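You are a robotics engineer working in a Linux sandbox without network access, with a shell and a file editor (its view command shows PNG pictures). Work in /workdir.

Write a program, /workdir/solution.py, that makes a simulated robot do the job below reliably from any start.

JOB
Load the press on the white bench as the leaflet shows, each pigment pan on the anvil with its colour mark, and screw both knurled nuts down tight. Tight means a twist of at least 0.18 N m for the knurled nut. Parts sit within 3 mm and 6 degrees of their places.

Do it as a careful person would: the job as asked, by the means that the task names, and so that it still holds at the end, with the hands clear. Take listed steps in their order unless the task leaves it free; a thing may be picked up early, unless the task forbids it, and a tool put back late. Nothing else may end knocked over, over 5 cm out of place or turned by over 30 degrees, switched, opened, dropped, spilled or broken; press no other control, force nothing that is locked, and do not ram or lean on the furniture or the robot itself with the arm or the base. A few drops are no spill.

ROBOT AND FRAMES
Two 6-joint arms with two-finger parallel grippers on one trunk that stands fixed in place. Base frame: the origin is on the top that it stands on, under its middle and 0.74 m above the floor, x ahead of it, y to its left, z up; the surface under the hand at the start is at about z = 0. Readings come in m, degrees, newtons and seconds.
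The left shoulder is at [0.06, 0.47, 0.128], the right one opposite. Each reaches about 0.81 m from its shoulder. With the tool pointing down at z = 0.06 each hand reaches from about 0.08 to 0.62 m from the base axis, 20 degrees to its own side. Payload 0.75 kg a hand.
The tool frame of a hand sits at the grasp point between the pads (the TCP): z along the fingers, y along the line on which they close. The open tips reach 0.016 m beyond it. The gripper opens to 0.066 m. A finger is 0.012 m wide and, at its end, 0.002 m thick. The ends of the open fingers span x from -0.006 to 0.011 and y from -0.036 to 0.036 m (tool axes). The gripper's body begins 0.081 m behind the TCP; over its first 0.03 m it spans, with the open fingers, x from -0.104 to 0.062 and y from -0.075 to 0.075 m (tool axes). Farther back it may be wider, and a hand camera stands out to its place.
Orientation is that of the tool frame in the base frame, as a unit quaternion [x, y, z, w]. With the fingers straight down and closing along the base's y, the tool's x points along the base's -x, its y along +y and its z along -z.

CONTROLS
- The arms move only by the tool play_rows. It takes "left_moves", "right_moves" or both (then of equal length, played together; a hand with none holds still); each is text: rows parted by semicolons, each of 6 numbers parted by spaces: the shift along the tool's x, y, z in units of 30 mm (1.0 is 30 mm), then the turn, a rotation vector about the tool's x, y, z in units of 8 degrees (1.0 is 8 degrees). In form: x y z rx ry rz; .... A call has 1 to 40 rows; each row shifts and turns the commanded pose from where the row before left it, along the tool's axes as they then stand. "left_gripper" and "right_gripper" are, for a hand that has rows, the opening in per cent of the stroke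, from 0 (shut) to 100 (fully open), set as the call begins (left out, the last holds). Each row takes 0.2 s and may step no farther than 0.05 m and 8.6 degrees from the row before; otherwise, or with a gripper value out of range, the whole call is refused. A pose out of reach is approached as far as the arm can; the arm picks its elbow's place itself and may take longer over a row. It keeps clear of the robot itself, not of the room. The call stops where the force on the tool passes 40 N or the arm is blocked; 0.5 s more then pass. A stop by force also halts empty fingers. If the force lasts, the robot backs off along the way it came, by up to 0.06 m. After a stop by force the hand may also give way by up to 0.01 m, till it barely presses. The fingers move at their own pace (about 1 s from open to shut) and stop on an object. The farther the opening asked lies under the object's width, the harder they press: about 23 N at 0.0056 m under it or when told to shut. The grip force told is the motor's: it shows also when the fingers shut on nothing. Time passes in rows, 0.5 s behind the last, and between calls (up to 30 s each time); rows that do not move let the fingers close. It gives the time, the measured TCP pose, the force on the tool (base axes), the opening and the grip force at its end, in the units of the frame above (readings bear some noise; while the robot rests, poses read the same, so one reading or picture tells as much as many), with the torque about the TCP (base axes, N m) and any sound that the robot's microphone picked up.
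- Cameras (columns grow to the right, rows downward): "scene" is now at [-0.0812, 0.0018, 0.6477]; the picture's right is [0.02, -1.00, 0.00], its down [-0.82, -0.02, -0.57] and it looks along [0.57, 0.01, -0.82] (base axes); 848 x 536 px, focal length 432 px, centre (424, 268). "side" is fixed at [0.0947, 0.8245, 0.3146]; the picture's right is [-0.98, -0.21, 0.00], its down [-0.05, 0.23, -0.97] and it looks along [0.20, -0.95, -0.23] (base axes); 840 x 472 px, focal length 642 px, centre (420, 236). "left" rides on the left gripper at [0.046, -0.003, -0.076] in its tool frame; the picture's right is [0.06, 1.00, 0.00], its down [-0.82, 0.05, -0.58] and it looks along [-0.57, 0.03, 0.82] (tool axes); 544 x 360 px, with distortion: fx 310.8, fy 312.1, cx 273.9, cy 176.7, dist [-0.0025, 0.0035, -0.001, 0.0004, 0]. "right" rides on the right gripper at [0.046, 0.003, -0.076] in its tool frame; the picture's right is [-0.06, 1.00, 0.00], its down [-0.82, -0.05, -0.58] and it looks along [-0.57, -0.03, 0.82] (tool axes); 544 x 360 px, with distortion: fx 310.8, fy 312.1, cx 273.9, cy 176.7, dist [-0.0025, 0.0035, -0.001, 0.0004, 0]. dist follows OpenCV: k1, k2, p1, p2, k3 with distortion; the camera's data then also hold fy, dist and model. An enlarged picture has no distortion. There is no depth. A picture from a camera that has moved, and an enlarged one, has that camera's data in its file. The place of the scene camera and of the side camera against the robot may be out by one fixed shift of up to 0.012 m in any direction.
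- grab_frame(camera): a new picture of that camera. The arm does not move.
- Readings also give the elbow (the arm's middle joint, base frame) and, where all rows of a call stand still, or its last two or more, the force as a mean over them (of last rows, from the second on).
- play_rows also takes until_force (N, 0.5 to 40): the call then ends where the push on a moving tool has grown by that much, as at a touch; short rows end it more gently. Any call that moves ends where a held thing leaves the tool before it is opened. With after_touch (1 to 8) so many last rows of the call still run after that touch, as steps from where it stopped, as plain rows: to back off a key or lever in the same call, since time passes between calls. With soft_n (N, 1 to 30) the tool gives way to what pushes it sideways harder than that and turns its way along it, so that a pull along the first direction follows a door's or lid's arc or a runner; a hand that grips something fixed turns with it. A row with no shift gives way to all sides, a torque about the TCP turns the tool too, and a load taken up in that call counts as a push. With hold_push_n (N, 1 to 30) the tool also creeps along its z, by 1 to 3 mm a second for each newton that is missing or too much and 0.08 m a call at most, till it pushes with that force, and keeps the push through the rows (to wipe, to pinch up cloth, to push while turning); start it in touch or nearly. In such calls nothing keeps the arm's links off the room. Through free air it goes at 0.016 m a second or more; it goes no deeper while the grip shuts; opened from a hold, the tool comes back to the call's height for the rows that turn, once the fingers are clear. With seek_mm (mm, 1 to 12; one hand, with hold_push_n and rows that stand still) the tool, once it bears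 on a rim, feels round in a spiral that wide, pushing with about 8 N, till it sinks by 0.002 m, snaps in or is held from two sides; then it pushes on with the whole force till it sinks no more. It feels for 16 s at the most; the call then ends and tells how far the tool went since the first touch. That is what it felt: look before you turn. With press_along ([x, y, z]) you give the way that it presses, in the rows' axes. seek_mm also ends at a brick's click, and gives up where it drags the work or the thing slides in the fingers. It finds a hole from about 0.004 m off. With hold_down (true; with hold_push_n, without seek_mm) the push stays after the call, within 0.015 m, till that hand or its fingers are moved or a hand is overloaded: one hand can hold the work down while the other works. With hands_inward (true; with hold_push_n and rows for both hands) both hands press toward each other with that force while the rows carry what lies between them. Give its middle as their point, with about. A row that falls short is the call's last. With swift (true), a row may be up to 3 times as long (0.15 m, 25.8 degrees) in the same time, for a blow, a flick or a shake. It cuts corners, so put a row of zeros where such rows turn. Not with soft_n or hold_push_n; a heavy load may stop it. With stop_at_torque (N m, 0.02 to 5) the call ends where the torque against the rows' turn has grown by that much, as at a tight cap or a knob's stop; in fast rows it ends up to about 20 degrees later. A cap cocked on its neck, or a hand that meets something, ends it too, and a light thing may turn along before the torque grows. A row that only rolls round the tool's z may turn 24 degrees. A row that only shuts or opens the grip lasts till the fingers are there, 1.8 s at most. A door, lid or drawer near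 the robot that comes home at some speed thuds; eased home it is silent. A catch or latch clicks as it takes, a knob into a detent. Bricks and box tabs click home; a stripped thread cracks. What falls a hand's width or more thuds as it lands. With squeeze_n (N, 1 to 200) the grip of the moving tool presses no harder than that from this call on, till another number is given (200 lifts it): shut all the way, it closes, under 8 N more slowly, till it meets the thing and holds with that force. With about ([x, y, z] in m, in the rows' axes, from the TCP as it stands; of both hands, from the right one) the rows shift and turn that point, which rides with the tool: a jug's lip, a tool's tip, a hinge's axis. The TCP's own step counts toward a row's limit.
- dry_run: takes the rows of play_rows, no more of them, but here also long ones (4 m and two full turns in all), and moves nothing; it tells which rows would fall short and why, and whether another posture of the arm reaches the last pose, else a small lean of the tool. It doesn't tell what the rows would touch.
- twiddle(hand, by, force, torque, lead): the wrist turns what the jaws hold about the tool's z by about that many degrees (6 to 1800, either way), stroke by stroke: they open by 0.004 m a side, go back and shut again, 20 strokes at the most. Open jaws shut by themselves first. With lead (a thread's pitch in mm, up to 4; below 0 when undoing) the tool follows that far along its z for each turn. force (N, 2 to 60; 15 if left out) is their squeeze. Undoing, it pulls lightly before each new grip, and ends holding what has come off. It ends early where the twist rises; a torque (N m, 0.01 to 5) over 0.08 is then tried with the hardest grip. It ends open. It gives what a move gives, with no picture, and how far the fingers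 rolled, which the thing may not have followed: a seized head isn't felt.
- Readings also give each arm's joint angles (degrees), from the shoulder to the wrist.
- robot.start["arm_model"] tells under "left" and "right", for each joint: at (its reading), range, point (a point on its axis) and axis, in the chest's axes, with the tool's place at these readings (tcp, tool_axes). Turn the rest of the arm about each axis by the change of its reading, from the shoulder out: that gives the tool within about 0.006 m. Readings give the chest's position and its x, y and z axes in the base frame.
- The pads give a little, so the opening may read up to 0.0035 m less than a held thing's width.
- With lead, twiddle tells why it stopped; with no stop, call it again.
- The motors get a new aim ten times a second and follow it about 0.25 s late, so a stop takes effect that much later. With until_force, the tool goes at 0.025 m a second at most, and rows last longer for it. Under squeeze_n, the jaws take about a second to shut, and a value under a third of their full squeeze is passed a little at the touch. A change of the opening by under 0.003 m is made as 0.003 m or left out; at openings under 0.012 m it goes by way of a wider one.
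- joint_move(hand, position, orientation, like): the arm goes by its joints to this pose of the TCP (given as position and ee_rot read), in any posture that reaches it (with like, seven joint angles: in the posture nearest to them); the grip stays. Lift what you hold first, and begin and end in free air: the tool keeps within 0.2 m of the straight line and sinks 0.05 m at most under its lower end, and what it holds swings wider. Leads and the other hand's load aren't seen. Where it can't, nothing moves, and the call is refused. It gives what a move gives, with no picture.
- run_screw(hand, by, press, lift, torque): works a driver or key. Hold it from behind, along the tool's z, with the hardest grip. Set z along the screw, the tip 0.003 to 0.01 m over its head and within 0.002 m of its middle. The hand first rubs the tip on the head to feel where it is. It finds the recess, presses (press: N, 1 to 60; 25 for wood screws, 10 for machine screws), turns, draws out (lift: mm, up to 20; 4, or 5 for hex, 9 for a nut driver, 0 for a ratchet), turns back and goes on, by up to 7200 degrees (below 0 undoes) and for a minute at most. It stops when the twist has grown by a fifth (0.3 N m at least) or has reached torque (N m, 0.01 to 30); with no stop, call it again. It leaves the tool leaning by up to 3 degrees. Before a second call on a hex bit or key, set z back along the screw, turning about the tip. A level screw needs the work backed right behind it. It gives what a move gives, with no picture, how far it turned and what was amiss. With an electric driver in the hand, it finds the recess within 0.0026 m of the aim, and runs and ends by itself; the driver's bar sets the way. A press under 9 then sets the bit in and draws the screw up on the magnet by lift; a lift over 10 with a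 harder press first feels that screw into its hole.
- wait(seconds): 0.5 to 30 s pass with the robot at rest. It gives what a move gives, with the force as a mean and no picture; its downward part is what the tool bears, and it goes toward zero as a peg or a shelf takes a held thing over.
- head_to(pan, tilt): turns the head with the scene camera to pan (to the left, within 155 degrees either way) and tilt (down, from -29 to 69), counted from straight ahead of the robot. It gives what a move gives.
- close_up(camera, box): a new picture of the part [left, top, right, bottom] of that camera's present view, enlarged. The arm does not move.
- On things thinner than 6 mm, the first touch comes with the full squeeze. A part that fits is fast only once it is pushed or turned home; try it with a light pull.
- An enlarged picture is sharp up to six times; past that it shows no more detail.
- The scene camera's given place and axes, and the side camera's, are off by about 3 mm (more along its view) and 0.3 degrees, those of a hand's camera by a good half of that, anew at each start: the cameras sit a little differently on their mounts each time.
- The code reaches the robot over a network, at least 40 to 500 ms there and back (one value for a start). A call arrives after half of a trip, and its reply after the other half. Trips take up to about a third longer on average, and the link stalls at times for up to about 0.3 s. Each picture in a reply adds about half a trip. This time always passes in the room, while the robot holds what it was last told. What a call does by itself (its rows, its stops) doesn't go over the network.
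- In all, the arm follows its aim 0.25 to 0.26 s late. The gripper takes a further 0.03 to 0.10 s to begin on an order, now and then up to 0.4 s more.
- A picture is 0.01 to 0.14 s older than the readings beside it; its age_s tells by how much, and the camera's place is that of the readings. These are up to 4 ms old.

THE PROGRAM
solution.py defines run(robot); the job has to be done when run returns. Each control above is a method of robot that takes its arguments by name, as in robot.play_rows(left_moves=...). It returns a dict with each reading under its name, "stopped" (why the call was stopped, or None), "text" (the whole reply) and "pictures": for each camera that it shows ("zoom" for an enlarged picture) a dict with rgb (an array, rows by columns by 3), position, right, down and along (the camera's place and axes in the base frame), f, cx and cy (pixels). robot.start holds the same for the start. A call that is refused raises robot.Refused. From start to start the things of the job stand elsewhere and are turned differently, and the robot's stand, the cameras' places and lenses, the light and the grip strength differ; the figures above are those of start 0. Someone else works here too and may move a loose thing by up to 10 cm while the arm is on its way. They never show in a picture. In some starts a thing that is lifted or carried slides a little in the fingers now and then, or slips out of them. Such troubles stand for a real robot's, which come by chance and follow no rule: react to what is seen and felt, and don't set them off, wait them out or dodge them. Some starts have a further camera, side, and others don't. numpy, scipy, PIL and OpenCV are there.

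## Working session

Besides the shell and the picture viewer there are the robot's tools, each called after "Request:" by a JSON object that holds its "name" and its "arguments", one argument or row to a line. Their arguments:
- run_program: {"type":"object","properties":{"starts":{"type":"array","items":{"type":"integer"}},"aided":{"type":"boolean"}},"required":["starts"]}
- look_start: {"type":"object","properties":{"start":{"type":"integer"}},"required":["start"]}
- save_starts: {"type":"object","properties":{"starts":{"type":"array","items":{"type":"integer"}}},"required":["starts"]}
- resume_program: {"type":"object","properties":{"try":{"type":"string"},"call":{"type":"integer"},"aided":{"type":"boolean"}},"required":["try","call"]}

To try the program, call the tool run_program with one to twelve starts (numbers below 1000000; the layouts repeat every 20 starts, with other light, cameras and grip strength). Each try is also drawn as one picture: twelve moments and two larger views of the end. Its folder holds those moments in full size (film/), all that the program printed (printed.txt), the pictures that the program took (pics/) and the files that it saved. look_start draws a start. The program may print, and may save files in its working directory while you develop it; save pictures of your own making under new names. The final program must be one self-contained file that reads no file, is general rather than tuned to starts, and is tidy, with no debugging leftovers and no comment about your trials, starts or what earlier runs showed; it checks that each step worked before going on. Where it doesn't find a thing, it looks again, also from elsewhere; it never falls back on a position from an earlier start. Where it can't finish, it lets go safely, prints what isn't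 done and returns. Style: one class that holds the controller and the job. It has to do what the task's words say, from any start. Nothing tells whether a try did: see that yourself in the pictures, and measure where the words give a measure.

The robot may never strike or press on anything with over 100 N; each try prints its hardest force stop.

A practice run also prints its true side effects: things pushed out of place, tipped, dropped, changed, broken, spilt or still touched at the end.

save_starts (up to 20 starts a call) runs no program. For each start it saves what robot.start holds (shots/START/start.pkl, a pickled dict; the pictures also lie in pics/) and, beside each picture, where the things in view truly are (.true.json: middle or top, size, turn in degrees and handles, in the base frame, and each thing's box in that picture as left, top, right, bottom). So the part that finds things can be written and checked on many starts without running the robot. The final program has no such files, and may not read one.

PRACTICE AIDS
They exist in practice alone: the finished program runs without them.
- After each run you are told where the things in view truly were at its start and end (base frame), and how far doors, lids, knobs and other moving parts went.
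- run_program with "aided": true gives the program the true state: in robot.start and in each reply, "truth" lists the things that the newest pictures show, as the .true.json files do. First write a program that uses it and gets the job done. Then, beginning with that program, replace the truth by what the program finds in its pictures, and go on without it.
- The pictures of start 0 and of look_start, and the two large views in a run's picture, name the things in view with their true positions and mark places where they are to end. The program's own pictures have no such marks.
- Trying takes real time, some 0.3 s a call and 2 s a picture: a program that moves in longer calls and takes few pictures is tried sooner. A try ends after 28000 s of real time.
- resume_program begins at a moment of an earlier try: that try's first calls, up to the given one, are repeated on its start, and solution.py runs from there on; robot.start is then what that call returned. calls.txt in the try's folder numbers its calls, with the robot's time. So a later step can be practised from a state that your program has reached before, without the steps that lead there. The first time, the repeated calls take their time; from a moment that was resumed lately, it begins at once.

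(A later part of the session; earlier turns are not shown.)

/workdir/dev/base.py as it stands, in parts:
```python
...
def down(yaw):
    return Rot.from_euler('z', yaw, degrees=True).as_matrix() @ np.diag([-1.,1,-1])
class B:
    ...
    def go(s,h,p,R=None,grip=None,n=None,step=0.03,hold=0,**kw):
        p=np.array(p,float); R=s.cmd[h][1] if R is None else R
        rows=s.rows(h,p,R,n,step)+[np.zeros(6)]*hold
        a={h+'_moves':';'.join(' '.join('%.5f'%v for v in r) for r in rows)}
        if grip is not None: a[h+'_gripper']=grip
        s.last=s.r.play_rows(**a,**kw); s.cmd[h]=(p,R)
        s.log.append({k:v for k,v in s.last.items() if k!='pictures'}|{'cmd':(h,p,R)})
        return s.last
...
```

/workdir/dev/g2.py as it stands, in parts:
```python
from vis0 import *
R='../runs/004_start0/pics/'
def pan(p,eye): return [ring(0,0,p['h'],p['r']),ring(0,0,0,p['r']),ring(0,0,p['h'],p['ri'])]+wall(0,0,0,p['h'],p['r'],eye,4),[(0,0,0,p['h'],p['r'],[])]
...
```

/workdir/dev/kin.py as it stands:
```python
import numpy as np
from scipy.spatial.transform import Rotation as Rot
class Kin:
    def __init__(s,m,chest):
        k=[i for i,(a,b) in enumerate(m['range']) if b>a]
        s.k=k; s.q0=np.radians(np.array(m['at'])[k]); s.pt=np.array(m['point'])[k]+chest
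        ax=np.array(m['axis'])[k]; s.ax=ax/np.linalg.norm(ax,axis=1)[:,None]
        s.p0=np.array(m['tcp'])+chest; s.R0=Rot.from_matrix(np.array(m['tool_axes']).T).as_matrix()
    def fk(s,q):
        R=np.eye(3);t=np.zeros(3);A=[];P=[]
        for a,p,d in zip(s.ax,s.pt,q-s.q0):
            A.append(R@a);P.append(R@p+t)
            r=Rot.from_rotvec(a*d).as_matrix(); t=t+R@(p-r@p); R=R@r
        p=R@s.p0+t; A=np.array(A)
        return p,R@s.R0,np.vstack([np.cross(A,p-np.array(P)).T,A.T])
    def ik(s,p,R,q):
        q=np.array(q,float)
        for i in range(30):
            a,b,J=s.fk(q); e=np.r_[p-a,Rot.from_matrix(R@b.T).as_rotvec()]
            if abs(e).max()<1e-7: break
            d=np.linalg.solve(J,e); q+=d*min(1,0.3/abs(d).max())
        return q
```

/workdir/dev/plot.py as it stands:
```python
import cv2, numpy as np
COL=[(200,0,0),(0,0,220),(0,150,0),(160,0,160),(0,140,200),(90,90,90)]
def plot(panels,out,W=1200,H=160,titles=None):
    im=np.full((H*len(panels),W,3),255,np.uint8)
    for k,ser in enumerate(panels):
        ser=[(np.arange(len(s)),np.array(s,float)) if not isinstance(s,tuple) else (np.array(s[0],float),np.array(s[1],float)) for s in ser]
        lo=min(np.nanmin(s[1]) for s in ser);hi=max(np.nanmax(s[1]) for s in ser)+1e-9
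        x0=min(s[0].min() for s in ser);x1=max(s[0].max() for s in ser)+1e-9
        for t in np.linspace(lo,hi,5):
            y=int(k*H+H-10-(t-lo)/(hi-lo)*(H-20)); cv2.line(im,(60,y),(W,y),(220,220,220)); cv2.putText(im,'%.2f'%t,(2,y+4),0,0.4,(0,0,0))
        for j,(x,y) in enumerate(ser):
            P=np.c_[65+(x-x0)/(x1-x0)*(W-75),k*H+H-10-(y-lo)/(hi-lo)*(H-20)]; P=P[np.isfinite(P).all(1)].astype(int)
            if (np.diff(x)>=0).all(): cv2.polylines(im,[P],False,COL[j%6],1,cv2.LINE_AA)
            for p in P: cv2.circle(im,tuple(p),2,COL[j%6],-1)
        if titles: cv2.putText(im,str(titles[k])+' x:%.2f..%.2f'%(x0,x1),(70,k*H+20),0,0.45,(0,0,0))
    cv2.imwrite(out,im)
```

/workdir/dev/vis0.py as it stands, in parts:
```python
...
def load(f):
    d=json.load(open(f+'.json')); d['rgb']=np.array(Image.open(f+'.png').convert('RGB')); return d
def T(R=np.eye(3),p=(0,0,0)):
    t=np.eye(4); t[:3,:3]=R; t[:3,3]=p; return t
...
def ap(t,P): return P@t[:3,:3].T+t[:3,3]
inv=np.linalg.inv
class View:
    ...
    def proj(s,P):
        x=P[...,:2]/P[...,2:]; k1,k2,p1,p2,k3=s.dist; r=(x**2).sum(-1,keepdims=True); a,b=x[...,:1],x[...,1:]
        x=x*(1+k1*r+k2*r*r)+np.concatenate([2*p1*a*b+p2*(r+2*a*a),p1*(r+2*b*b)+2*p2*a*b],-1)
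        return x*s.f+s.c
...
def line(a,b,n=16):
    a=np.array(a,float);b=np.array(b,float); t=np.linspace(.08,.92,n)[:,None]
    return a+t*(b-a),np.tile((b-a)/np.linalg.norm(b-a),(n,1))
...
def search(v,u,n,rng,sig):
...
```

View /tmp/a.png

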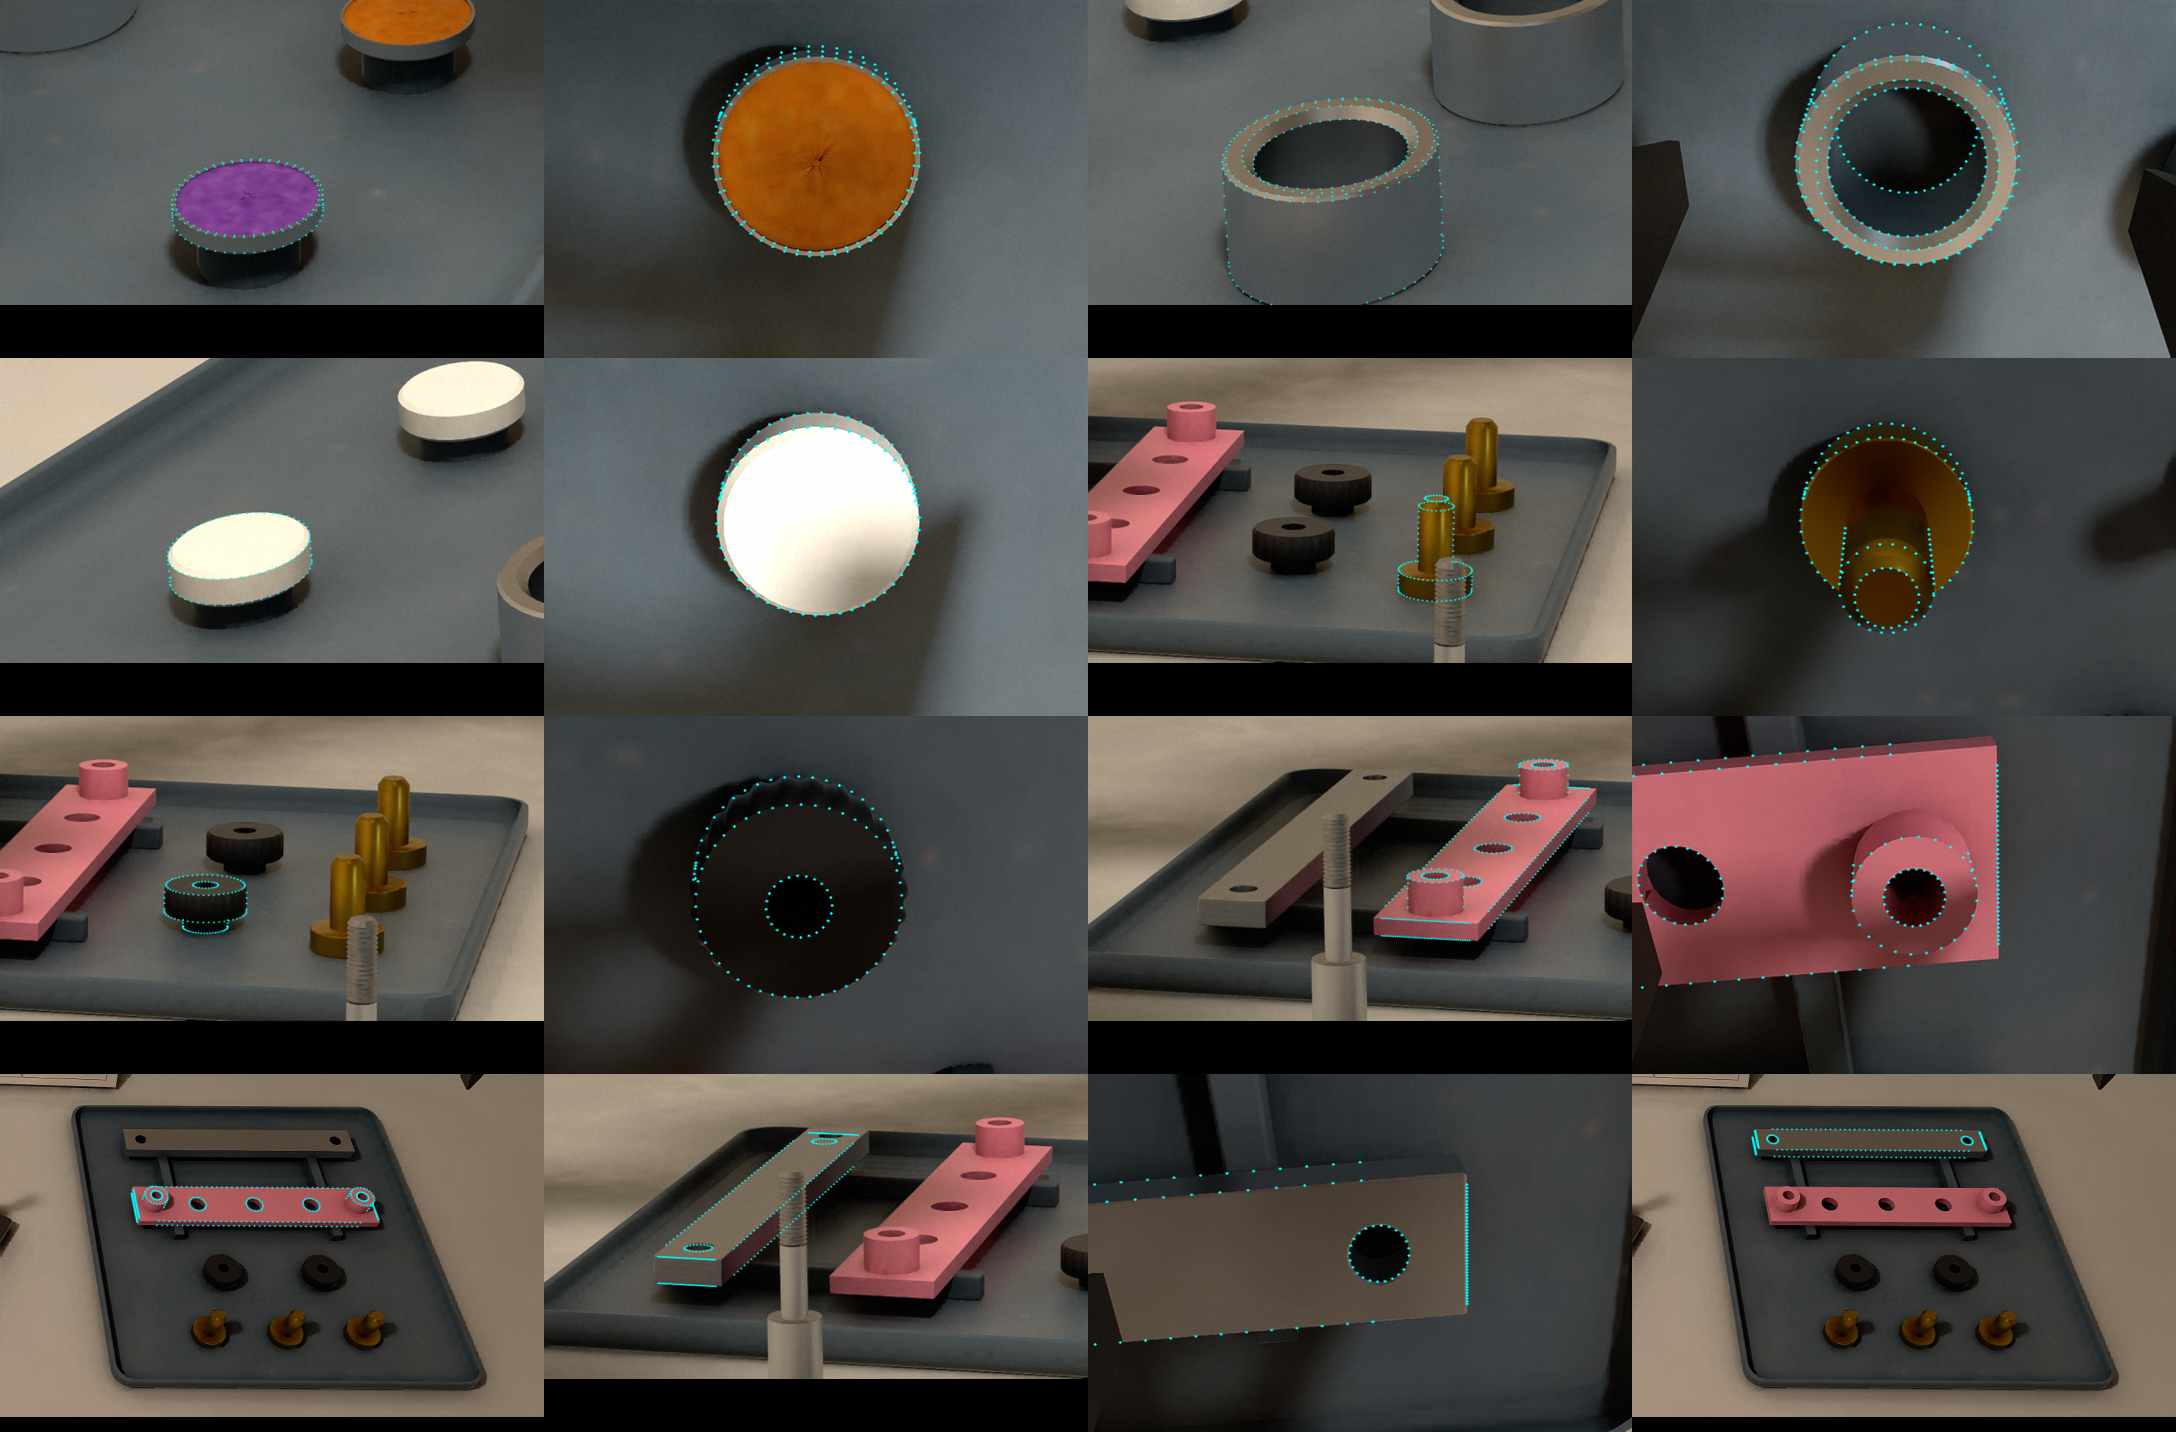

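View /tmp/b.png

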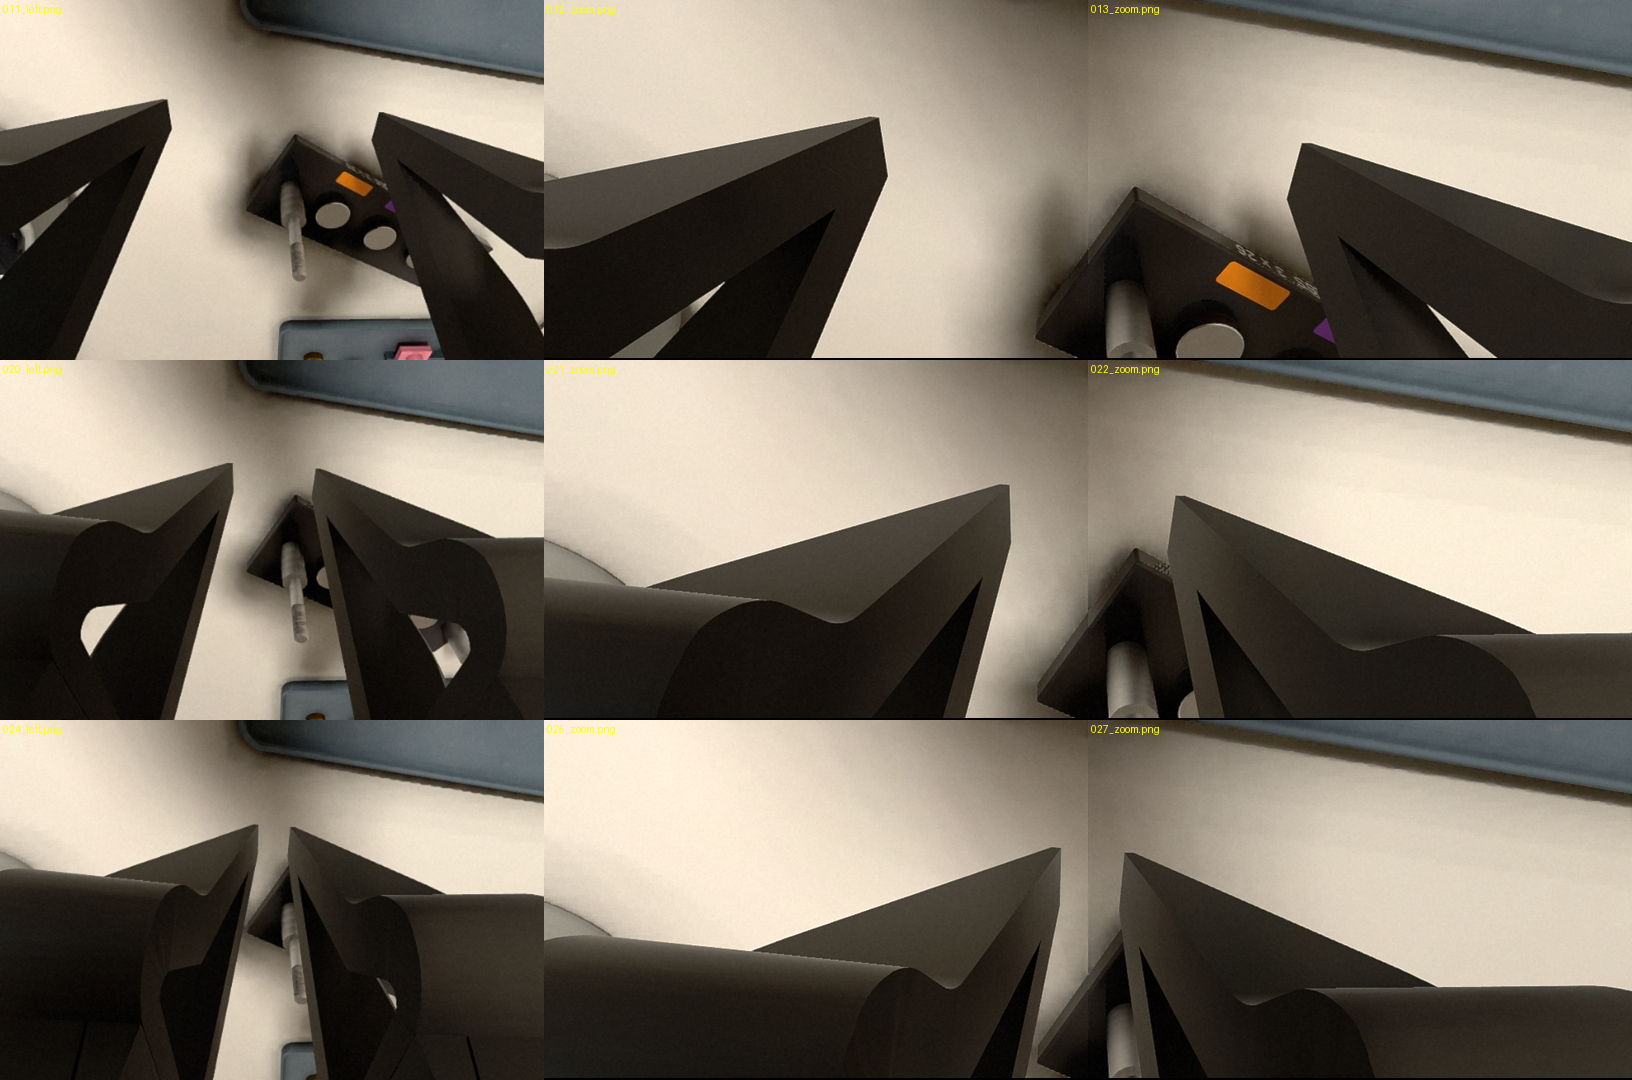

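```bash
cd /workdir
cat dev/base.py dev/kin.py > solution.py; cat >> solution.py <<'E'
def run(robot):
    b=B(robot); rng=np.random.default_rng(0)
    tr=[t for t in robot.start['truth'] if 'three' in t['name']][0]; c=np.array(tr['centre'])
    shots=[]
    def shot(h,tag):
        pic=robot.grab_frame(camera=h)['pictures'][h]
        shots.append((h,tag,pic,b.log[-1]))
    b.go('left',[0.25,0.3,0.2],down(0)); b.go('right',[0.25,-0.3,0.2],down(0))
    for h,sg in (('left',1),('right',-1)):
        K=Kin(robot.start['arm_model'][h],np.array([0,0,.128]))
        P=np.array([c[0],c[1],0.125]); b.go(h,P,down(0),hold=2)
        for i in range(12):
            b.go(h,P+rng.uniform(-1,1,3)*[.015,.015,.01],hold=2); shot(h,'small')
        for yaw,lean,z in ((40,0,.13),(80,0,.13),(120,0,.14),(60,20,.13),(60,-20,.14),(0,20,.13),(0,-15,.14),(-50,0,.13),(-50,25,.14),(-100,0,.13),(-130,0,.13),(0,0,.17)):
            R=down(yaw*sg)@Rot.from_euler('y',lean,degrees=True).as_matrix()
            b.go(h,np.r_[c[:2],0]+[0,0,z]-np.r_[R[:2,2],0]*0.05,R,hold=2); shot(h,'big')
        if h=='left':
            for P in ([0.3,0.0,0.12],[0.28,0.25,0.08]):
                b.go(h,[P[0],P[1],0.13],down(0),hold=2);b.go(h,P,down(0),hold=2)
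                q0=K.ik(*b.cmd[h],np.radians(np.array(b.last[h+'_joint angles'])[K.k]))
                for j in (1,2,4):
                    q=q0.copy()
                    for d in [-1]*10+[1]*20+[-1]*10:
                        q[j]+=np.radians(0.2*d); p,R,_=K.fk(q); b.go(h,p,R); b.log[-1]['j']=j
        b.go(h,[0.25,0.3*sg,0.2],down(0))
    pickle.dump((b.log,shots,{k:v for k,v in robot.start.items() if k!='pictures'}),open('log.pkl','wb'))
E
```

```text
(no output)
```

Request:
{"name": "run_program", "arguments": {
  "starts": [5,6],
  "aided": true
}}

```text
start 5: the program ran to its end; ended at 330 s after 346 calls; force stops 0; side effects: none; picture: runs/005_start5/film.png
truly, at the start (base frame, m): three pan press middle [0.22, 0.0, 0.046], turned -17.0 degrees; pan of loose green pigment middle [0.266, 0.186, 0.015], turned -88.0 degrees; die collar middle [0.342, 0.332, 0.015], turned -88.0 degrees; pressing tile middle [0.422, 0.335, 0.014], turned -88.0 degrees; brass plunger middle [0.262, -0.19, 0.021], turned -90.0 degrees; pan of loose purple pigment middle [0.262, 0.33, 0.015], turned -88.0 degrees; die collar middle [0.344, 0.26, 0.015], turned -88.0 degrees; pressing tile middle [0.424, 0.263, 0.014], turned -88.0 degrees; brass plunger middle [0.262, -0.25, 0.021], turned -90.0 degrees; pan of loose orange pigment middle [0.264, 0.258, 0.015], turned -88.0 degrees; die collar middle [0.346, 0.188, 0.015], turned -88.0 degrees; pressing tile middle [0.426, 0.191, 0.014], turned -88.0 degrees; brass plunger middle [0.262, -0.31, 0.021], turned -90.0 degrees; guide plate middle [0.379, -0.25, 0.022], turned -90.0 degrees; pressure bar middle [0.447, -0.25, 0.018], turned -90.0 degrees; knurled nut middle [0.315, -0.21,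 0.012], turned -90.0 degrees
truly, at the end (base frame, m): three pan press middle [0.22, 0.0, 0.046], turned -17.0 degrees; pan of loose green pigment middle [0.266, 0.186, 0.015], turned -88.0 degrees; die collar middle [0.342, 0.332, 0.015], turned -88.0 degrees; pressing tile middle [0.422, 0.335, 0.014], turned -88.0 degrees; brass plunger middle [0.262, -0.19, 0.021], turned -90.0 degrees; pan of loose purple pigment middle [0.262, 0.33, 0.015], turned -88.0 degrees; die collar middle [0.344, 0.26, 0.015], turned -88.0 degrees; pressing tile middle [0.424, 0.263, 0.014], turned -88.0 degrees; brass plunger middle [0.262, -0.25, 0.021], turned -90.0 degrees; pan of loose orange pigment middle [0.264, 0.258, 0.015], turned -88.0 degrees; die collar middle [0.346, 0.188, 0.015], turned -88.0 degrees; pressing tile middle [0.426, 0.191, 0.014], turned -88.0 degrees; brass plunger middle [0.262, -0.31, 0.021], turned -90.0 degrees; guide plate middle [0.379, -0.25, 0.022], turned -90.0 degrees; pressure bar middle [0.447, -0.25, 0.018], turned -90.0 degrees; knurled nut middle [0.315, -0.21, 0.012], turned -90.0 degrees

start 6: the program ran to its end; ended at 346 s after 346 calls; force stops 0; side effects: none; picture: runs/005_start6/film.png
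truly, at the start (base frame, m): three pan press middle [0.24, -0.006, 0.046], turned -162.0 degrees; pan of loose green pigment middle [0.263, 0.164, 0.015], turned -82.0 degrees; die collar middle [0.323, 0.318, 0.015], turned -82.0 degrees; pressing tile middle [0.402, 0.329, 0.014], turned -82.0 degrees; brass plunger middle [0.265, -0.248, 0.021], turned -94.0 degrees; pan of loose purple pigment middle [0.243, 0.307, 0.015], turned -82.0 degrees; die collar middle [0.333, 0.246, 0.015], turned -82.0 degrees; pressing tile middle [0.412, 0.258, 0.014], turned -82.0 degrees; brass plunger middle [0.261, -0.308, 0.021], turned -94.0 degrees; pan of loose orange pigment middle [0.253, 0.235, 0.015], turned -82.0 degrees; die collar middle [0.343, 0.175, 0.015], turned -82.0 degrees; pressing tile middle [0.422, 0.186, 0.014], turned -82.0 degrees; brass plunger middle [0.257, -0.367, 0.021], turned -94.0 degrees; guide plate middle [0.378, -0.315, 0.022], turned -94.0 degrees; pressure bar middle [0.445, -0.319, 0.018], turned -94.0 degrees; knurled nut middle [0.316, -0.271, 0.012], turned -94.0 degrees
truly, at the end (base frame, m): three pan press middle [0.24, -0.006, 0.046], turned -162.0 degrees; pan of loose green pigment middle [0.264, 0.164, 0.015], turned -82.0 degrees; die collar middle [0.323, 0.317, 0.015], turned -82.0 degrees; pressing tile middle [0.402, 0.328, 0.014], turned -82.0 degrees; brass plunger middle [0.265, -0.248, 0.021], turned -94.0 degrees; pan of loose purple pigment middle [0.244, 0.306, 0.015], turned -82.0 degrees; die collar middle [0.324, 0.239, 0.015], turned -79.0 degrees; pressing tile middle [0.412, 0.257, 0.014], turned -82.0 degrees; brass plunger middle [0.261, -0.308, 0.021], turned -94.0 degrees; pan of loose orange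 pigment middle [0.254, 0.235, 0.015], turned -82.0 degrees; die collar middle [0.342, 0.175, 0.015], turned -82.0 degrees; pressing tile middle [0.422, 0.186, 0.014], turned -82.0 degrees; brass plunger middle [0.257, -0.367, 0.021], turned -94.0 degrees; guide plate middle [0.378, -0.315, 0.022], turned -94.0 degrees; pressure bar middle [0.445, -0.319, 0.018], turned -94.0 degrees; knurled nut middle [0.316, -0.271, 0.012], turned -94.0 degrees
```

```bash
cd /workdir; ls runs; cat > dev/an2.py <<'E'
import sys; sys.path.insert(0,'/workdir/dev')
from kin import *; import pickle
from plot import plot
np.set_printoptions(precision=2, suppress=True, linewidth=200)
L,shots,s=pickle.load(open(sys.argv[1]+'/log.pkl','rb'))
K=Kin(s['arm_model']['left'],np.array([0,0,.128]))
Q=[];C=[]
for l in L:
    if 'j' not in l: continue
    qr=np.radians(np.array(l['left_joint angles'])[K.k])
    q=K.ik(np.array(l['left_position']),Rot.from_quat(l['left_ee_rot']).as_matrix(),qr); c=K.ik(*l['cmd'][1:],qr)
    Q.append(np.degrees(q+qr)/2);C.append(np.degrees(c))
Q=np.array(Q);C=np.array(C)
for a in (slice(0,120),slice(120,240)): Q[a]-=C[a][-1]; C[a]-=C[a][-1].copy()
plot([[C[:,i],Q[:,i],(C-Q)[:,i]] for i in (1,2,4)],'/tmp/a.png',W=1500,H=280)
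E
python3 dev/an2.py $(ls -d runs/*start5 | tail -1)
```

```text
002_start0
003_start0
004_start0
005_start5
005_start6
```

View /tmp/a.png

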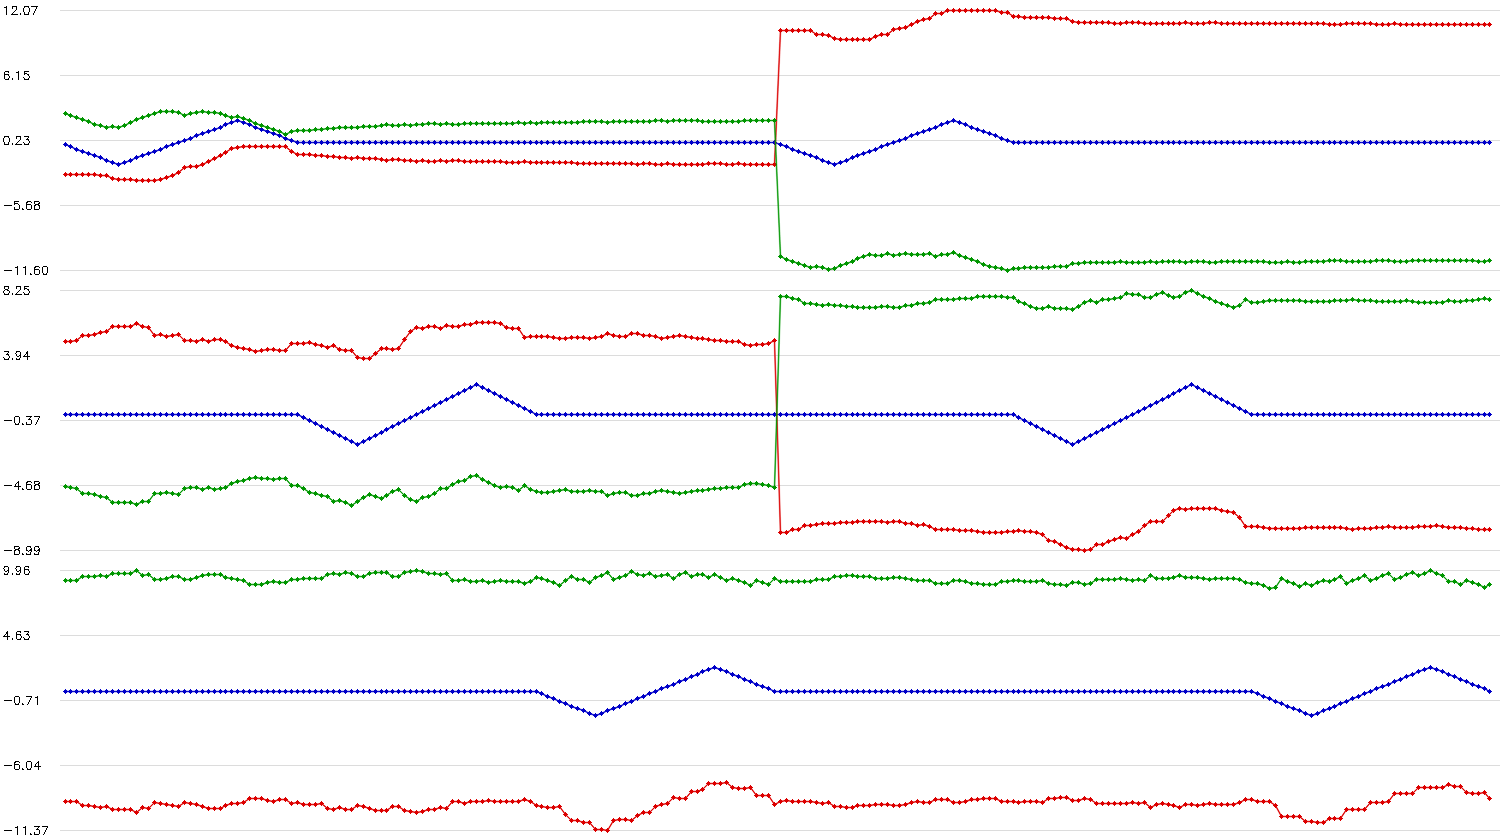

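```bash
cd /workdir; python3 - <<'E'
import pickle, numpy as np
from scipy.spatial.transform import Rotation as Rot
np.set_printoptions(precision=1, suppress=True, linewidth=200)
L,shots,s=pickle.load(open('runs/005_start5/log.pkl','rb'))
for i,l in enumerate(L):
    if 'j' in l and i%60: continue
    h,c,Rc=l['cmd']; 
    if h=='right' and i>290: continue
    p=np.array(l[h+'_position']);R=Rot.from_quat(l[h+'_ee_rot']).as_matrix()
    extra=[x for x in l['text'].split('\n') if x.split(':')[0] not in l]
    print(i,h[0],'%.1f'%l['time_s'],c*1000,(p-c)*1000,Rot.from_matrix(R@Rc.T).as_rotvec(degrees=True),l[h+'_joint angles'] if i>14 and i<30 else '',l['stopped'] or '',extra or '', [(k,l[k]) for k in l if k not in L[0] and k!='j'] or '')
E
```

```text
0 l 1.8 [250. 300. 200.] [-0.3 -2.   0.5] [0.2 0.2 0.1]    
1 r 4.3 [ 250. -300.  200.] [-0.1  0.5 -1.3] [0.1 0.  0.1]    [("right joints allow a turn about the tool's z of", [130.0, -210.0])]
2 l 7.6 [220.   0. 125.] [0.1 0.4 0.3] [ 0.3 -0.3 -0.2]    [('left_mean force', [-4.93, 13.82, -3.47]), ('right_mean force', [5.31, 5.36, 2.35])]
3 l 8.8 [224.1  -6.9 115.8] [-1.5  1.2 -0.5] [ 0.7 -0.1 -0.1]    [('left_mean force', [-5.02, 13.77, -1.96]), ('right_mean force', [4.68, 5.43, 2.27])]
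4 l 10.5 [205.5   9.4 133.3] [  2.2  -1.6 -10.1] [ 1.5  0.1 -0.1]    [('left_mean force', [5.82, -17.96, 1.53]), ('right_mean force', [4.34, 4.82, 1.58])]
5 l 12.0 [223.2   6.9 125.9] [-0.4  2.1  0.5] [ 0.7 -0.1  0.1]    [('left_mean force', [-4.5, 12.21, -1.95]), ('right_mean force', [4.29, 4.79, 1.74])]
6 l 13.5 [233.1   9.5 115.1] [ 0.6 -0.9  5.1] [ 0.  -0.3  0. ]    [('left_mean force', [-0.17, -1.76, 4.32]), ('right_mean force', [3.83, 4.07, 1.51])]
7 l 15.1 [230.7 -14.  129.6] [0.1 2.7 1. ] [ 0.3 -0.3 -0.1]    [('left_mean force', [-5.3, 14.65, -3.22]), ('right_mean force', [3.33, 3.99, 1.47])]
8 l 16.8 [210.3  10.9 125.8] [ 2.4 -1.4 -9.1] [1.5 0.1 0. ]    [('left_mean force', [5.94, -17.54, 1.46]), ('right_mean force', [3.2, 3.52, 1.1])]
9 l 18.3 [214.   -2.3 115.6] [2.3 1.5 0.7] [ 0.5 -0.3  0. ]    [('left_mean force', [-4.12, 13.46, -2.44]), ('right_mean force', [3.09, 3.3, 0.82])]
10 l 19.9 [208.7   5.1 127.9] [ 3.3 -2.7 -9.7] [ 1.  -0.1  0. ]    [('left_mean force', [5.45, -16.69, -0.5]), ('right_mean force', [2.99, 3.43, 0.53])]
11 l 21.5 [223.5  -3.5 134.9] [0.3 0.2 0.5] [ 0.3 -0.3  0. ]    [('left_mean force', [-5.2, 14.36, -3.72]), ('right_mean force', [2.99, 2.86, 0.62])]
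12 l 23.0 [234.4   5.6 128. ] [ 1.2 -0.1 -5.7] [1.  0.  0.1]    [('left_mean force', [4.82, -12.72, 2.44]), ('right_mean force', [2.46, 3.18, 0.51])]
13 l 24.5 [225.7  -3.3 117.7] [1.3 2.2 1.4] [ 0.6 -0.2 -0.1]    [('left_mean force', [-3.99, 11.01, -0.71]), ('right_mean force', [2.43, 2.84, 0.52])]
14 l 25.9 [226.6   0.8 121.2] [ 0.4 -1.9 -2.1] [ 0.6 -0.2 -0.1]    [('left_mean force', [2.05, -6.78, 1.91]), ('right_mean force', [2.63, 2.52, 0.51])]
15 l 28.3 [220.   0. 130.] [  2.8   0.8 -11.7] [1.6 0.1 0.1] [71.0, 30.6, 0.0, 66.6, -0.4, 84.2, 111.1]   [('left_mean force', [-0.05, 1.76, -6.21]), ('right_mean force', [2.22, 2.47, 0.16])]
16 l 30.6 [220.   0. 130.] [ 2.3  0.8 -9.5] [ 1.4  0.1 -0.1] [71.0, 30.5, 0.0, 66.4, -0.3, 84.5, 150.9]   [('left_mean force', [0.31, -0.23, -4.58]), ('right_mean force', [2.05, 2.28, 0.41])]
17 l 32.3 [220.   0. 140.] [  2.6   1.  -17.8] [  1.4   0.4 -15.8] [71.0, 30.5, 0.0, 66.1, -0.3, 84.8, 175.2]   [('left hand out of reach, approached as far as the arm can', 'row 4 (row 4: joint 6 at its end (1 is at the shoulder); short by 0.002 m and 8.0 degrees)')]
18 l 35.3 [228.6  14.8 130. ] [  7.4  -3.  -10. ] [  0.7   0.1 -15.6] [61.5, 24.3, 0.0, 78.9, 19.8, 72.7, 100.7]   [('left_mean force', [3.32, -7.41, -1.73]), ('right_mean force', [1.48, 1.79, 0.03])]
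19 l 37.6 [211.4 -14.8 140. ] [-2.6  3.5 -4.3] [  0.1  -0.1 -15.9] [79.3, 40.0, 0.0, 49.3, -17.0, 101.5, 121.6]   [('left_mean force', [-3.39, 17.79, -3.78]), ('right_mean force', [1.57, 1.47, -0.16])]
20 l 40.7 [237.1   0.  130. ] [ 1.5 -3.6 -3.7] [  0.1  -0.5 -15.4] [63.7, 43.2, 0.0, 45.2, 14.8, 104.6, 50.4]   [('left_mean force', [-8.07, 16.79, -3.98]), ('right_mean force', [1.23, 1.51, 0.07])]
21 l 43.0 [207.1   0.  140. ] [  1.6   3.2 -13.8] [  1.    0.5 -15.7] [77.6, 23.3, 0.0, 78.2, -13.6, 72.9, 65.1]   [('left_mean force', [3.49, -16.47, 0.67]), ('right_mean force', [1.32, 1.57, 0.1])]
22 l 45.7 [220.   0. 130.] [ 1.5  1.1 -3.5] [  0.3  -0.3 -15.4] [71.1, 29.2, 0.0, 67.4, -0.3, 83.6, 5.6]   [('left_mean force', [-5.19, 14.31, -3.32]), ('right_mean force', [1.06, 1.4, 0.05])]
23 l 47.5 [233.6 -16.2 140. ] [-4.9 -0.9 -9.8] [ -6.5  -4.7 -15.7] [70.6, 57.8, 0.0, 16.0, 1.1, 123.2, 5.3]   [('left hand out of reach, approached as far as the arm can', 'row 4 (row 4: joint 5 at its end (1 is at the shoulder); short by 0.007 m and 6.0 degrees)')]
24 l 50.2 [220.   0. 130.] [  0.    5.3 -19.2] [ -4.3  -3.6 -15.8] [71.5, 24.8, 0.0, 77.9, -1.4, 71.9, -44.0]   [('left_mean force', [4.94, -16.18, 0.22]), ('right_mean force', [1.07, 0.84, 0.14])]
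25 l 52.3 [220.   0. 130.] [ -0.9   5.6 -18.7] [ -4.8  -3.4 -15.9] [71.5, 24.4, 0.0, 78.4, -1.0, 71.4, -74.2]   [('left_mean force', [4.13, -13.58, -0.64]), ('right_mean force', [0.64, 1.41, 0.14])]
26 l 57.0 [220.   0. 170.] [ -2.8  11.7 -22. ] [ -4.3  -3.2 -15.7] [71.5, 22.3, 0.0, 74.7, -0.9, 77.9, 55.8]   [('left_mean force', [0.54, -1.28, -6.36]), ('right_mean force', [0.96, 0.75, -0.32])]
27 l 58.9 [300.   0. 130.] [ -3.6 -14.   -1.5] [ -5.6  -3.9 -15.4] [64.0, 33.6, 0.0, 59.8, -0.1, 79.8, 48.5]   [('left_mean force', [-6.84, 14.59, -3.93]), ('right_mean force', [1.08, 1.39, -0.15])]
28 l 60.2 [300.   0. 120.] [ -2.3 -16.7   3.2] [ -6.   -4.1 -15.5] [64.0, 34.1, 0.0, 60.1, -0.1, 78.6, 48.5]   [('left_mean force', [0.5, -1.47, 4.82]), ('right_mean force', [1.07, 1.1, -0.11])]
60 l 88.1 [299.8   0.4 105.3] [ -1.5 -17.2  -3.4] [ -5.3  -3.8 -15.4]    
120 l 140.1 [302.5  -5.  120.1] [ -3.9 -17.3  -9.2] [ -5.3  -3.5 -15.8]    
149 l 167.1 [280. 250. 130.] [ 66.7 -21.5 -29.7] [ -5.5  -2.9 -15.8]    [('left_mean force', [9.71, -7.91, 0.06]), ('right_mean force', [0.06, 0.4, 0.18])]
150 l 168.5 [280. 250.  80.] [ 70.8 -26.2 -22. ] [ -6.2  -4.  -15.6]    [('left_mean force', [1.35, -1.0, 4.45]), ('right_mean force', [0.17, 0.22, 0.0])]
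180 l 194.6 [278.7 251.3  69.2] [ 68.4 -26.4 -24.9] [ -6.5  -3.9 -15.4]    
240 l 246.5 [284.9 245.1  80.1] [ 65.6 -26.1 -27.9] [ -5.7  -3.2 -15.6]    
271 l 274.4 [250. 300. 200.] [ 76.2  -8.  -43.5] [ -5.9  -2.6 -15.5]    
272 r 277.6 [220.   0. 125.] [ 0.4 -0.5  2.2] [ 0.  -0.3  0.2]    [('left_mean force', [1.43, -1.45, -6.46]), ('right_mean force', [-3.94, -12.41, -2.65]), ("right joints allow a turn about the tool's z of", [100.0, -240.0])]
273 r 278.9 [219.6  11.7 133.7] [ 1.1 -1.   3.3] [ 0.1 -0.3 -0.1]    [('left_mean force', [1.5, -1.88, -5.89]), ('right_mean force', [-4.27, -12.67, -2.66]), ("right joints allow a turn about the tool's z of", [100.0, -240.0])]
274 r 280.4 [215.7   2.1 121.4] [ 1.9 -0.8 -9.6] [-1.1  0.1 -0.2]    [('left_mean force', [1.84, -1.82, -4.9]), ('right_mean force', [6.37, 17.56, 0.32]), ("right joints allow a turn about the tool's z of", [100.0, -240.0])]
275 r 281.9 [222.8  -4.9 122.8] [ 0.5  1.  -8.7] [-1.1  0.1 -0.1]    [('left_mean force', [2.02, -1.32, -4.7]), ('right_mean force', [6.01, 17.99, 0.46]), ("right joints allow a turn about the tool's z of", [100.0, -240.0])]
276 r 283.4 [231.7  -8.2 127.5] [  0.2  -0.3 -11.3] [-1.3  0.2 -0.1]    [('left_mean force', [2.16, -1.67, -4.22]), ('right_mean force', [1.94, 6.35, -5.03]), ("right joints allow a turn about the tool's z of", [100.0, -240.0])]
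277 r 285.1 [207.5  10.  130.7] [ 0.6 -0.5  1.3] [ 0.1 -0.3  0.1]    [('left_mean force', [2.18, -2.24, -3.89]), ('right_mean force', [-4.47, -14.05, -3.1]), ("right joints allow a turn about the tool's z of", [100.0, -240.0])]
278 r 286.6 [212.2  11.3 116.2] [0.1 0.2 5.4] [ 0.5 -0.3  0. ]    [('left_mean force', [2.05, -1.65, -3.44]), ('right_mean force', [-0.49, -0.07, 3.47]), ("right joints allow a turn about the tool's z of", [100.0, -240.0])]
279 r 288.2 [215.1 -10.5 124. ] [ 0.2 -0.6 -9.1] [-1.1  0.1 -0.1]    [('left_mean force', [2.04, -2.1, -3.34]), ('right_mean force', [5.3, 16.91, 0.28]), ("right joints allow a turn about the tool's z of", [100.0, -240.0])]
280 r 289.7 [228.9  -8.1 116. ] [-0.6 -2.1  2.2] [-0.1 -0.2 -0.2]    [('left_mean force', [2.29, -2.0, -2.86]), ('right_mean force', [-4.37, -11.32, -1.0]), ("right joints allow a turn about the tool's z of", [100.0, -240.0])]
281 r 291.2 [217.1  -9.  116.8] [ 1.7  0.7 -2.7] [-0.5 -0.2  0. ]    [('left_mean force', [2.2, -1.86, -2.87]), ('right_mean force', [3.59, 9.3, 2.41]), ("right joints allow a turn about the tool's z of", [100.0, -240.0])]
282 r 292.7 [222.4  -6.  128.4] [-1.4 -0.6 -2. ] [-0.2 -0.2  0. ]    [('left_mean force', [2.54, -1.72, -2.35]), ('right_mean force', [-2.97, -8.59, -3.45]), ("right joints allow a turn about the tool's z of", [100.0, -240.0])]
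283 r 294.2 [211.   13.3 122.3] [-0.5 -2.2  1.8] [ 0.1 -0.3  0.1]    [('left_mean force', [1.78, -1.64, -2.45]), ('right_mean force', [-4.38, -13.98, -2.91]), ("right joints allow a turn about the tool's z of", [100.0, -240.0])]
284 r 295.7 [208.2   3.9 133.5] [ 0.3  1.5 -9.8] [-0.7 -0.1  0.1]    [('left_mean force', [1.88, -1.84, -2.19]), ('right_mean force', [4.99, 16.56, -0.3]), ("right joints allow a turn about the tool's z of", [100.0, -240.0])]
285 r 298.0 [220.   0. 130.] [-0.7  0.4 -6.3] [-1.  -0.1  0.3]    [('left_mean force', [2.09, -2.04, -1.69]), ('right_mean force', [3.28, 10.62, 0.18]), ("right joints allow a turn about the tool's z of", [60.0, -280.0])]
286 r 300.3 [220.   0. 130.] [-0.1  0.4 -5.9] [-0.9  0.   0.3]    [('left_mean force', [2.22, -1.46, -1.67]), ('right_mean force', [2.75, 8.44, 0.19]), ("right joints allow a turn about the tool's z of", [20.0, -320.0])]
287 r 302.0 [220.   0. 140.] [  0.5  -0.6 -12.9] [-1.1  0.3 16. ]    [('right hand out of reach, approached as far as the arm can', 'row 4 (row 4: joint 6 at its end (1 is at the shoulder); short by 0.003 m and 8.0 degrees)'), ("right joints allow a turn about the tool's z of", [0.0, -350.0])]
288 r 304.9 [228.6 -14.8 130. ] [ 5.3  4.  -9.1] [-0.4 -0.  15.5]    [('left_mean force', [1.67, -1.0, -1.34]), ('right_mean force', [5.92, 11.61, -0.7]), ("right joints allow a turn about the tool's z of", [70.0, -270.0])]
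289 r 307.2 [211.4  14.8 140. ] [-2.3 -2.3 -1.9] [ 0.2  0.  15.9]    [('left_mean force', [2.08, -1.54, -1.14]), ('right_mean force', [-3.11, -16.15, -3.27]), ("right joints allow a turn about the tool's z of", [50.0, -290.0])]
290 r 310.3 [237.1   0.  130. ] [ 1.5  4.1 -2.4] [-0.1 -0.5 15.5]    [('left_mean force', [1.56, -1.48, -1.07]), ('right_mean force', [-8.27, -17.09, -3.81]), ("right joints allow a turn about the tool's z of", [120.0, -220.0])]
```

```bash
cd /workdir/dev
cat > g3.py <<'E'
from vis0 import *
import pickle
# nominal mount
for h in ('left','right'):
    Ms=[]
    for i in range(20):
        s=pickle.load(open(f'../shots/{i}/start.pkl','rb')); v=View(s['pictures'][h])
        Ms.append(inv(T(Rot.from_quat(s[h+'_ee_rot']).as_matrix(),np.array(s[h+'_position'])*1000))@v.T)
    Ms=np.array(Ms); print(h,Ms[:,:3,3].mean(0),Ms[:,:3,3].std(0),Rot.from_matrix(Ms[:,:3,:3]).mean().as_rotvec(degrees=True),Rot.from_matrix(Ms[:,:3,:3]).as_rotvec(degrees=True).std(0))
    globals()['M'+h]=T(Rot.from_matrix(Ms[:,:3,:3]).mean().as_matrix(),Ms[:,:3,3].mean(0))
R='../runs/004_start0/pics/'
obs={('012',66,-1):dict(A=(334,117),B=(343,176),C=(267,357),E=(329,117),D=(0,181)),('021',26.1,-1):dict(A=(465,125),B=(467,183),C=(421,357),E=(457,125),D=(104,227)),('025',9.9,-1):dict(A=(516,128),B=(515,187),C=(489,357),E=(508,128),D=(210,229)),
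('013',66,1):dict(A=(214,143),B=(199,199),C=(251,357),E=(221,143),D=(543,242)),('022',26.1,1):dict(A=(87,136),B=(80,193),C=(109,357),E=(95,136),D=(446,272)),('027',9.9,1):dict(A=(37,133),B=(31,190),C=(48,357),E=(45,133),D=(344,266))}
V={k:View(load(R+k[0]+'_zoom')) for k in obs}
def edges(x,w,s):
    xa,za,xb,zb,xc,t0,xd,td,y0,g=x[:10]; f=lambda a,t,z:(a,y0+s*(w/2+g+t),z)
    return dict(A=f(xa,0,za),B=f(xb,0,zb),C=f(xc,0,-30),E=f(xa,t0,za),D=f(xd,td,-20))
def res(x):
    out=[]
    for k,o in obs.items():
        e={n:V[k].proj(ap(inv(Mleft),np.array(p))) for n,p in edges(x,k[1],k[2]).items()}
        for n in 'ABE': out+=list(e[n]-o[n])
        for a,b in ('BC','ED'):
            d=e[b]-e[a]; d/=np.linalg.norm(d); u=np.array(o[b])-e[a]; out.append(d[0]*u[1]-d[1]*u[0])
    return np.array(out)
r=least_squares(res,[6,16,-6,16,-15,1.5,15,15,0,0]); print(r.x,abs(r.fun).max())
def refine(x,views,free):
    for sig in (5,3,2,1.5,1.2):
        O=[]
        def pts(x,w,s):
            e=edges(x,w,s); L=[line(e['A'],e['B'],12),line(e['B'],e['C'],30),line(e['E'],e['D'],30)]
            return np.vstack([a for a,b in L]),np.vstack([b for a,b in L])
        for v,M,w,s in views:
            P,D=pts(x,w,s); u=v.proj(ap(inv(M),P)); d=v.proj(ap(inv(M),P+.1*D))-u; d/=np.linalg.norm(d,axis=1)[:,None]; n=np.c_[-d[:,1],d[:,0]]
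            off,g=search(v,u,n,3*sig,sig); k=(g>0)&(u>3).all(1)&(u<np.array(v.rgb.shape[1::-1])-4).all(1); O.append((k,u+off[:,None]*n,n))
        def res(y):
            z=x.copy(); z+=y@free
            return np.concatenate([((v.proj(ap(inv(M),pts(z,w,s)[0]))-u)*n).sum(1)[k] for (v,M,w,s),(k,u,n) in zip(views,O)]+[y*.02])
        q=least_squares(res,np.zeros(len(free)),loss='cauchy',f_scale=sig/3); x=x+q.x@free
    return x,np.median(abs(q.fun))
x,m=refine(r.x,[(V[k],Mleft,k[1],k[2]) for k in obs],np.eye(10)); print('xa za xb zb xc t0 xd td y0 g',x,m)
E
python3 g3.py
```

```text
left [ 46.59  -2.91 -76.16] [0.64 0.9  0.2 ] [-28.07 -26.44  83.61] [0.06 0.06 0.06]
right [ 46.53   2.78 -75.52] [0.37 0.41 0.14] [-26.85 -28.55  90.21] [0.06 0.06 0.06]
[ 8.03 17.97 -2.56 18.51 -8.82  0.83 16.22 16.29 -0.49  0.79] 8.59405586587237
xa za xb zb xc t0 xd td y0 g [ 8.76 16.43 -1.26 16.63 -8.77  1.41 16.19 17.3  -0.61  0.14] 0.17094057811990526
```

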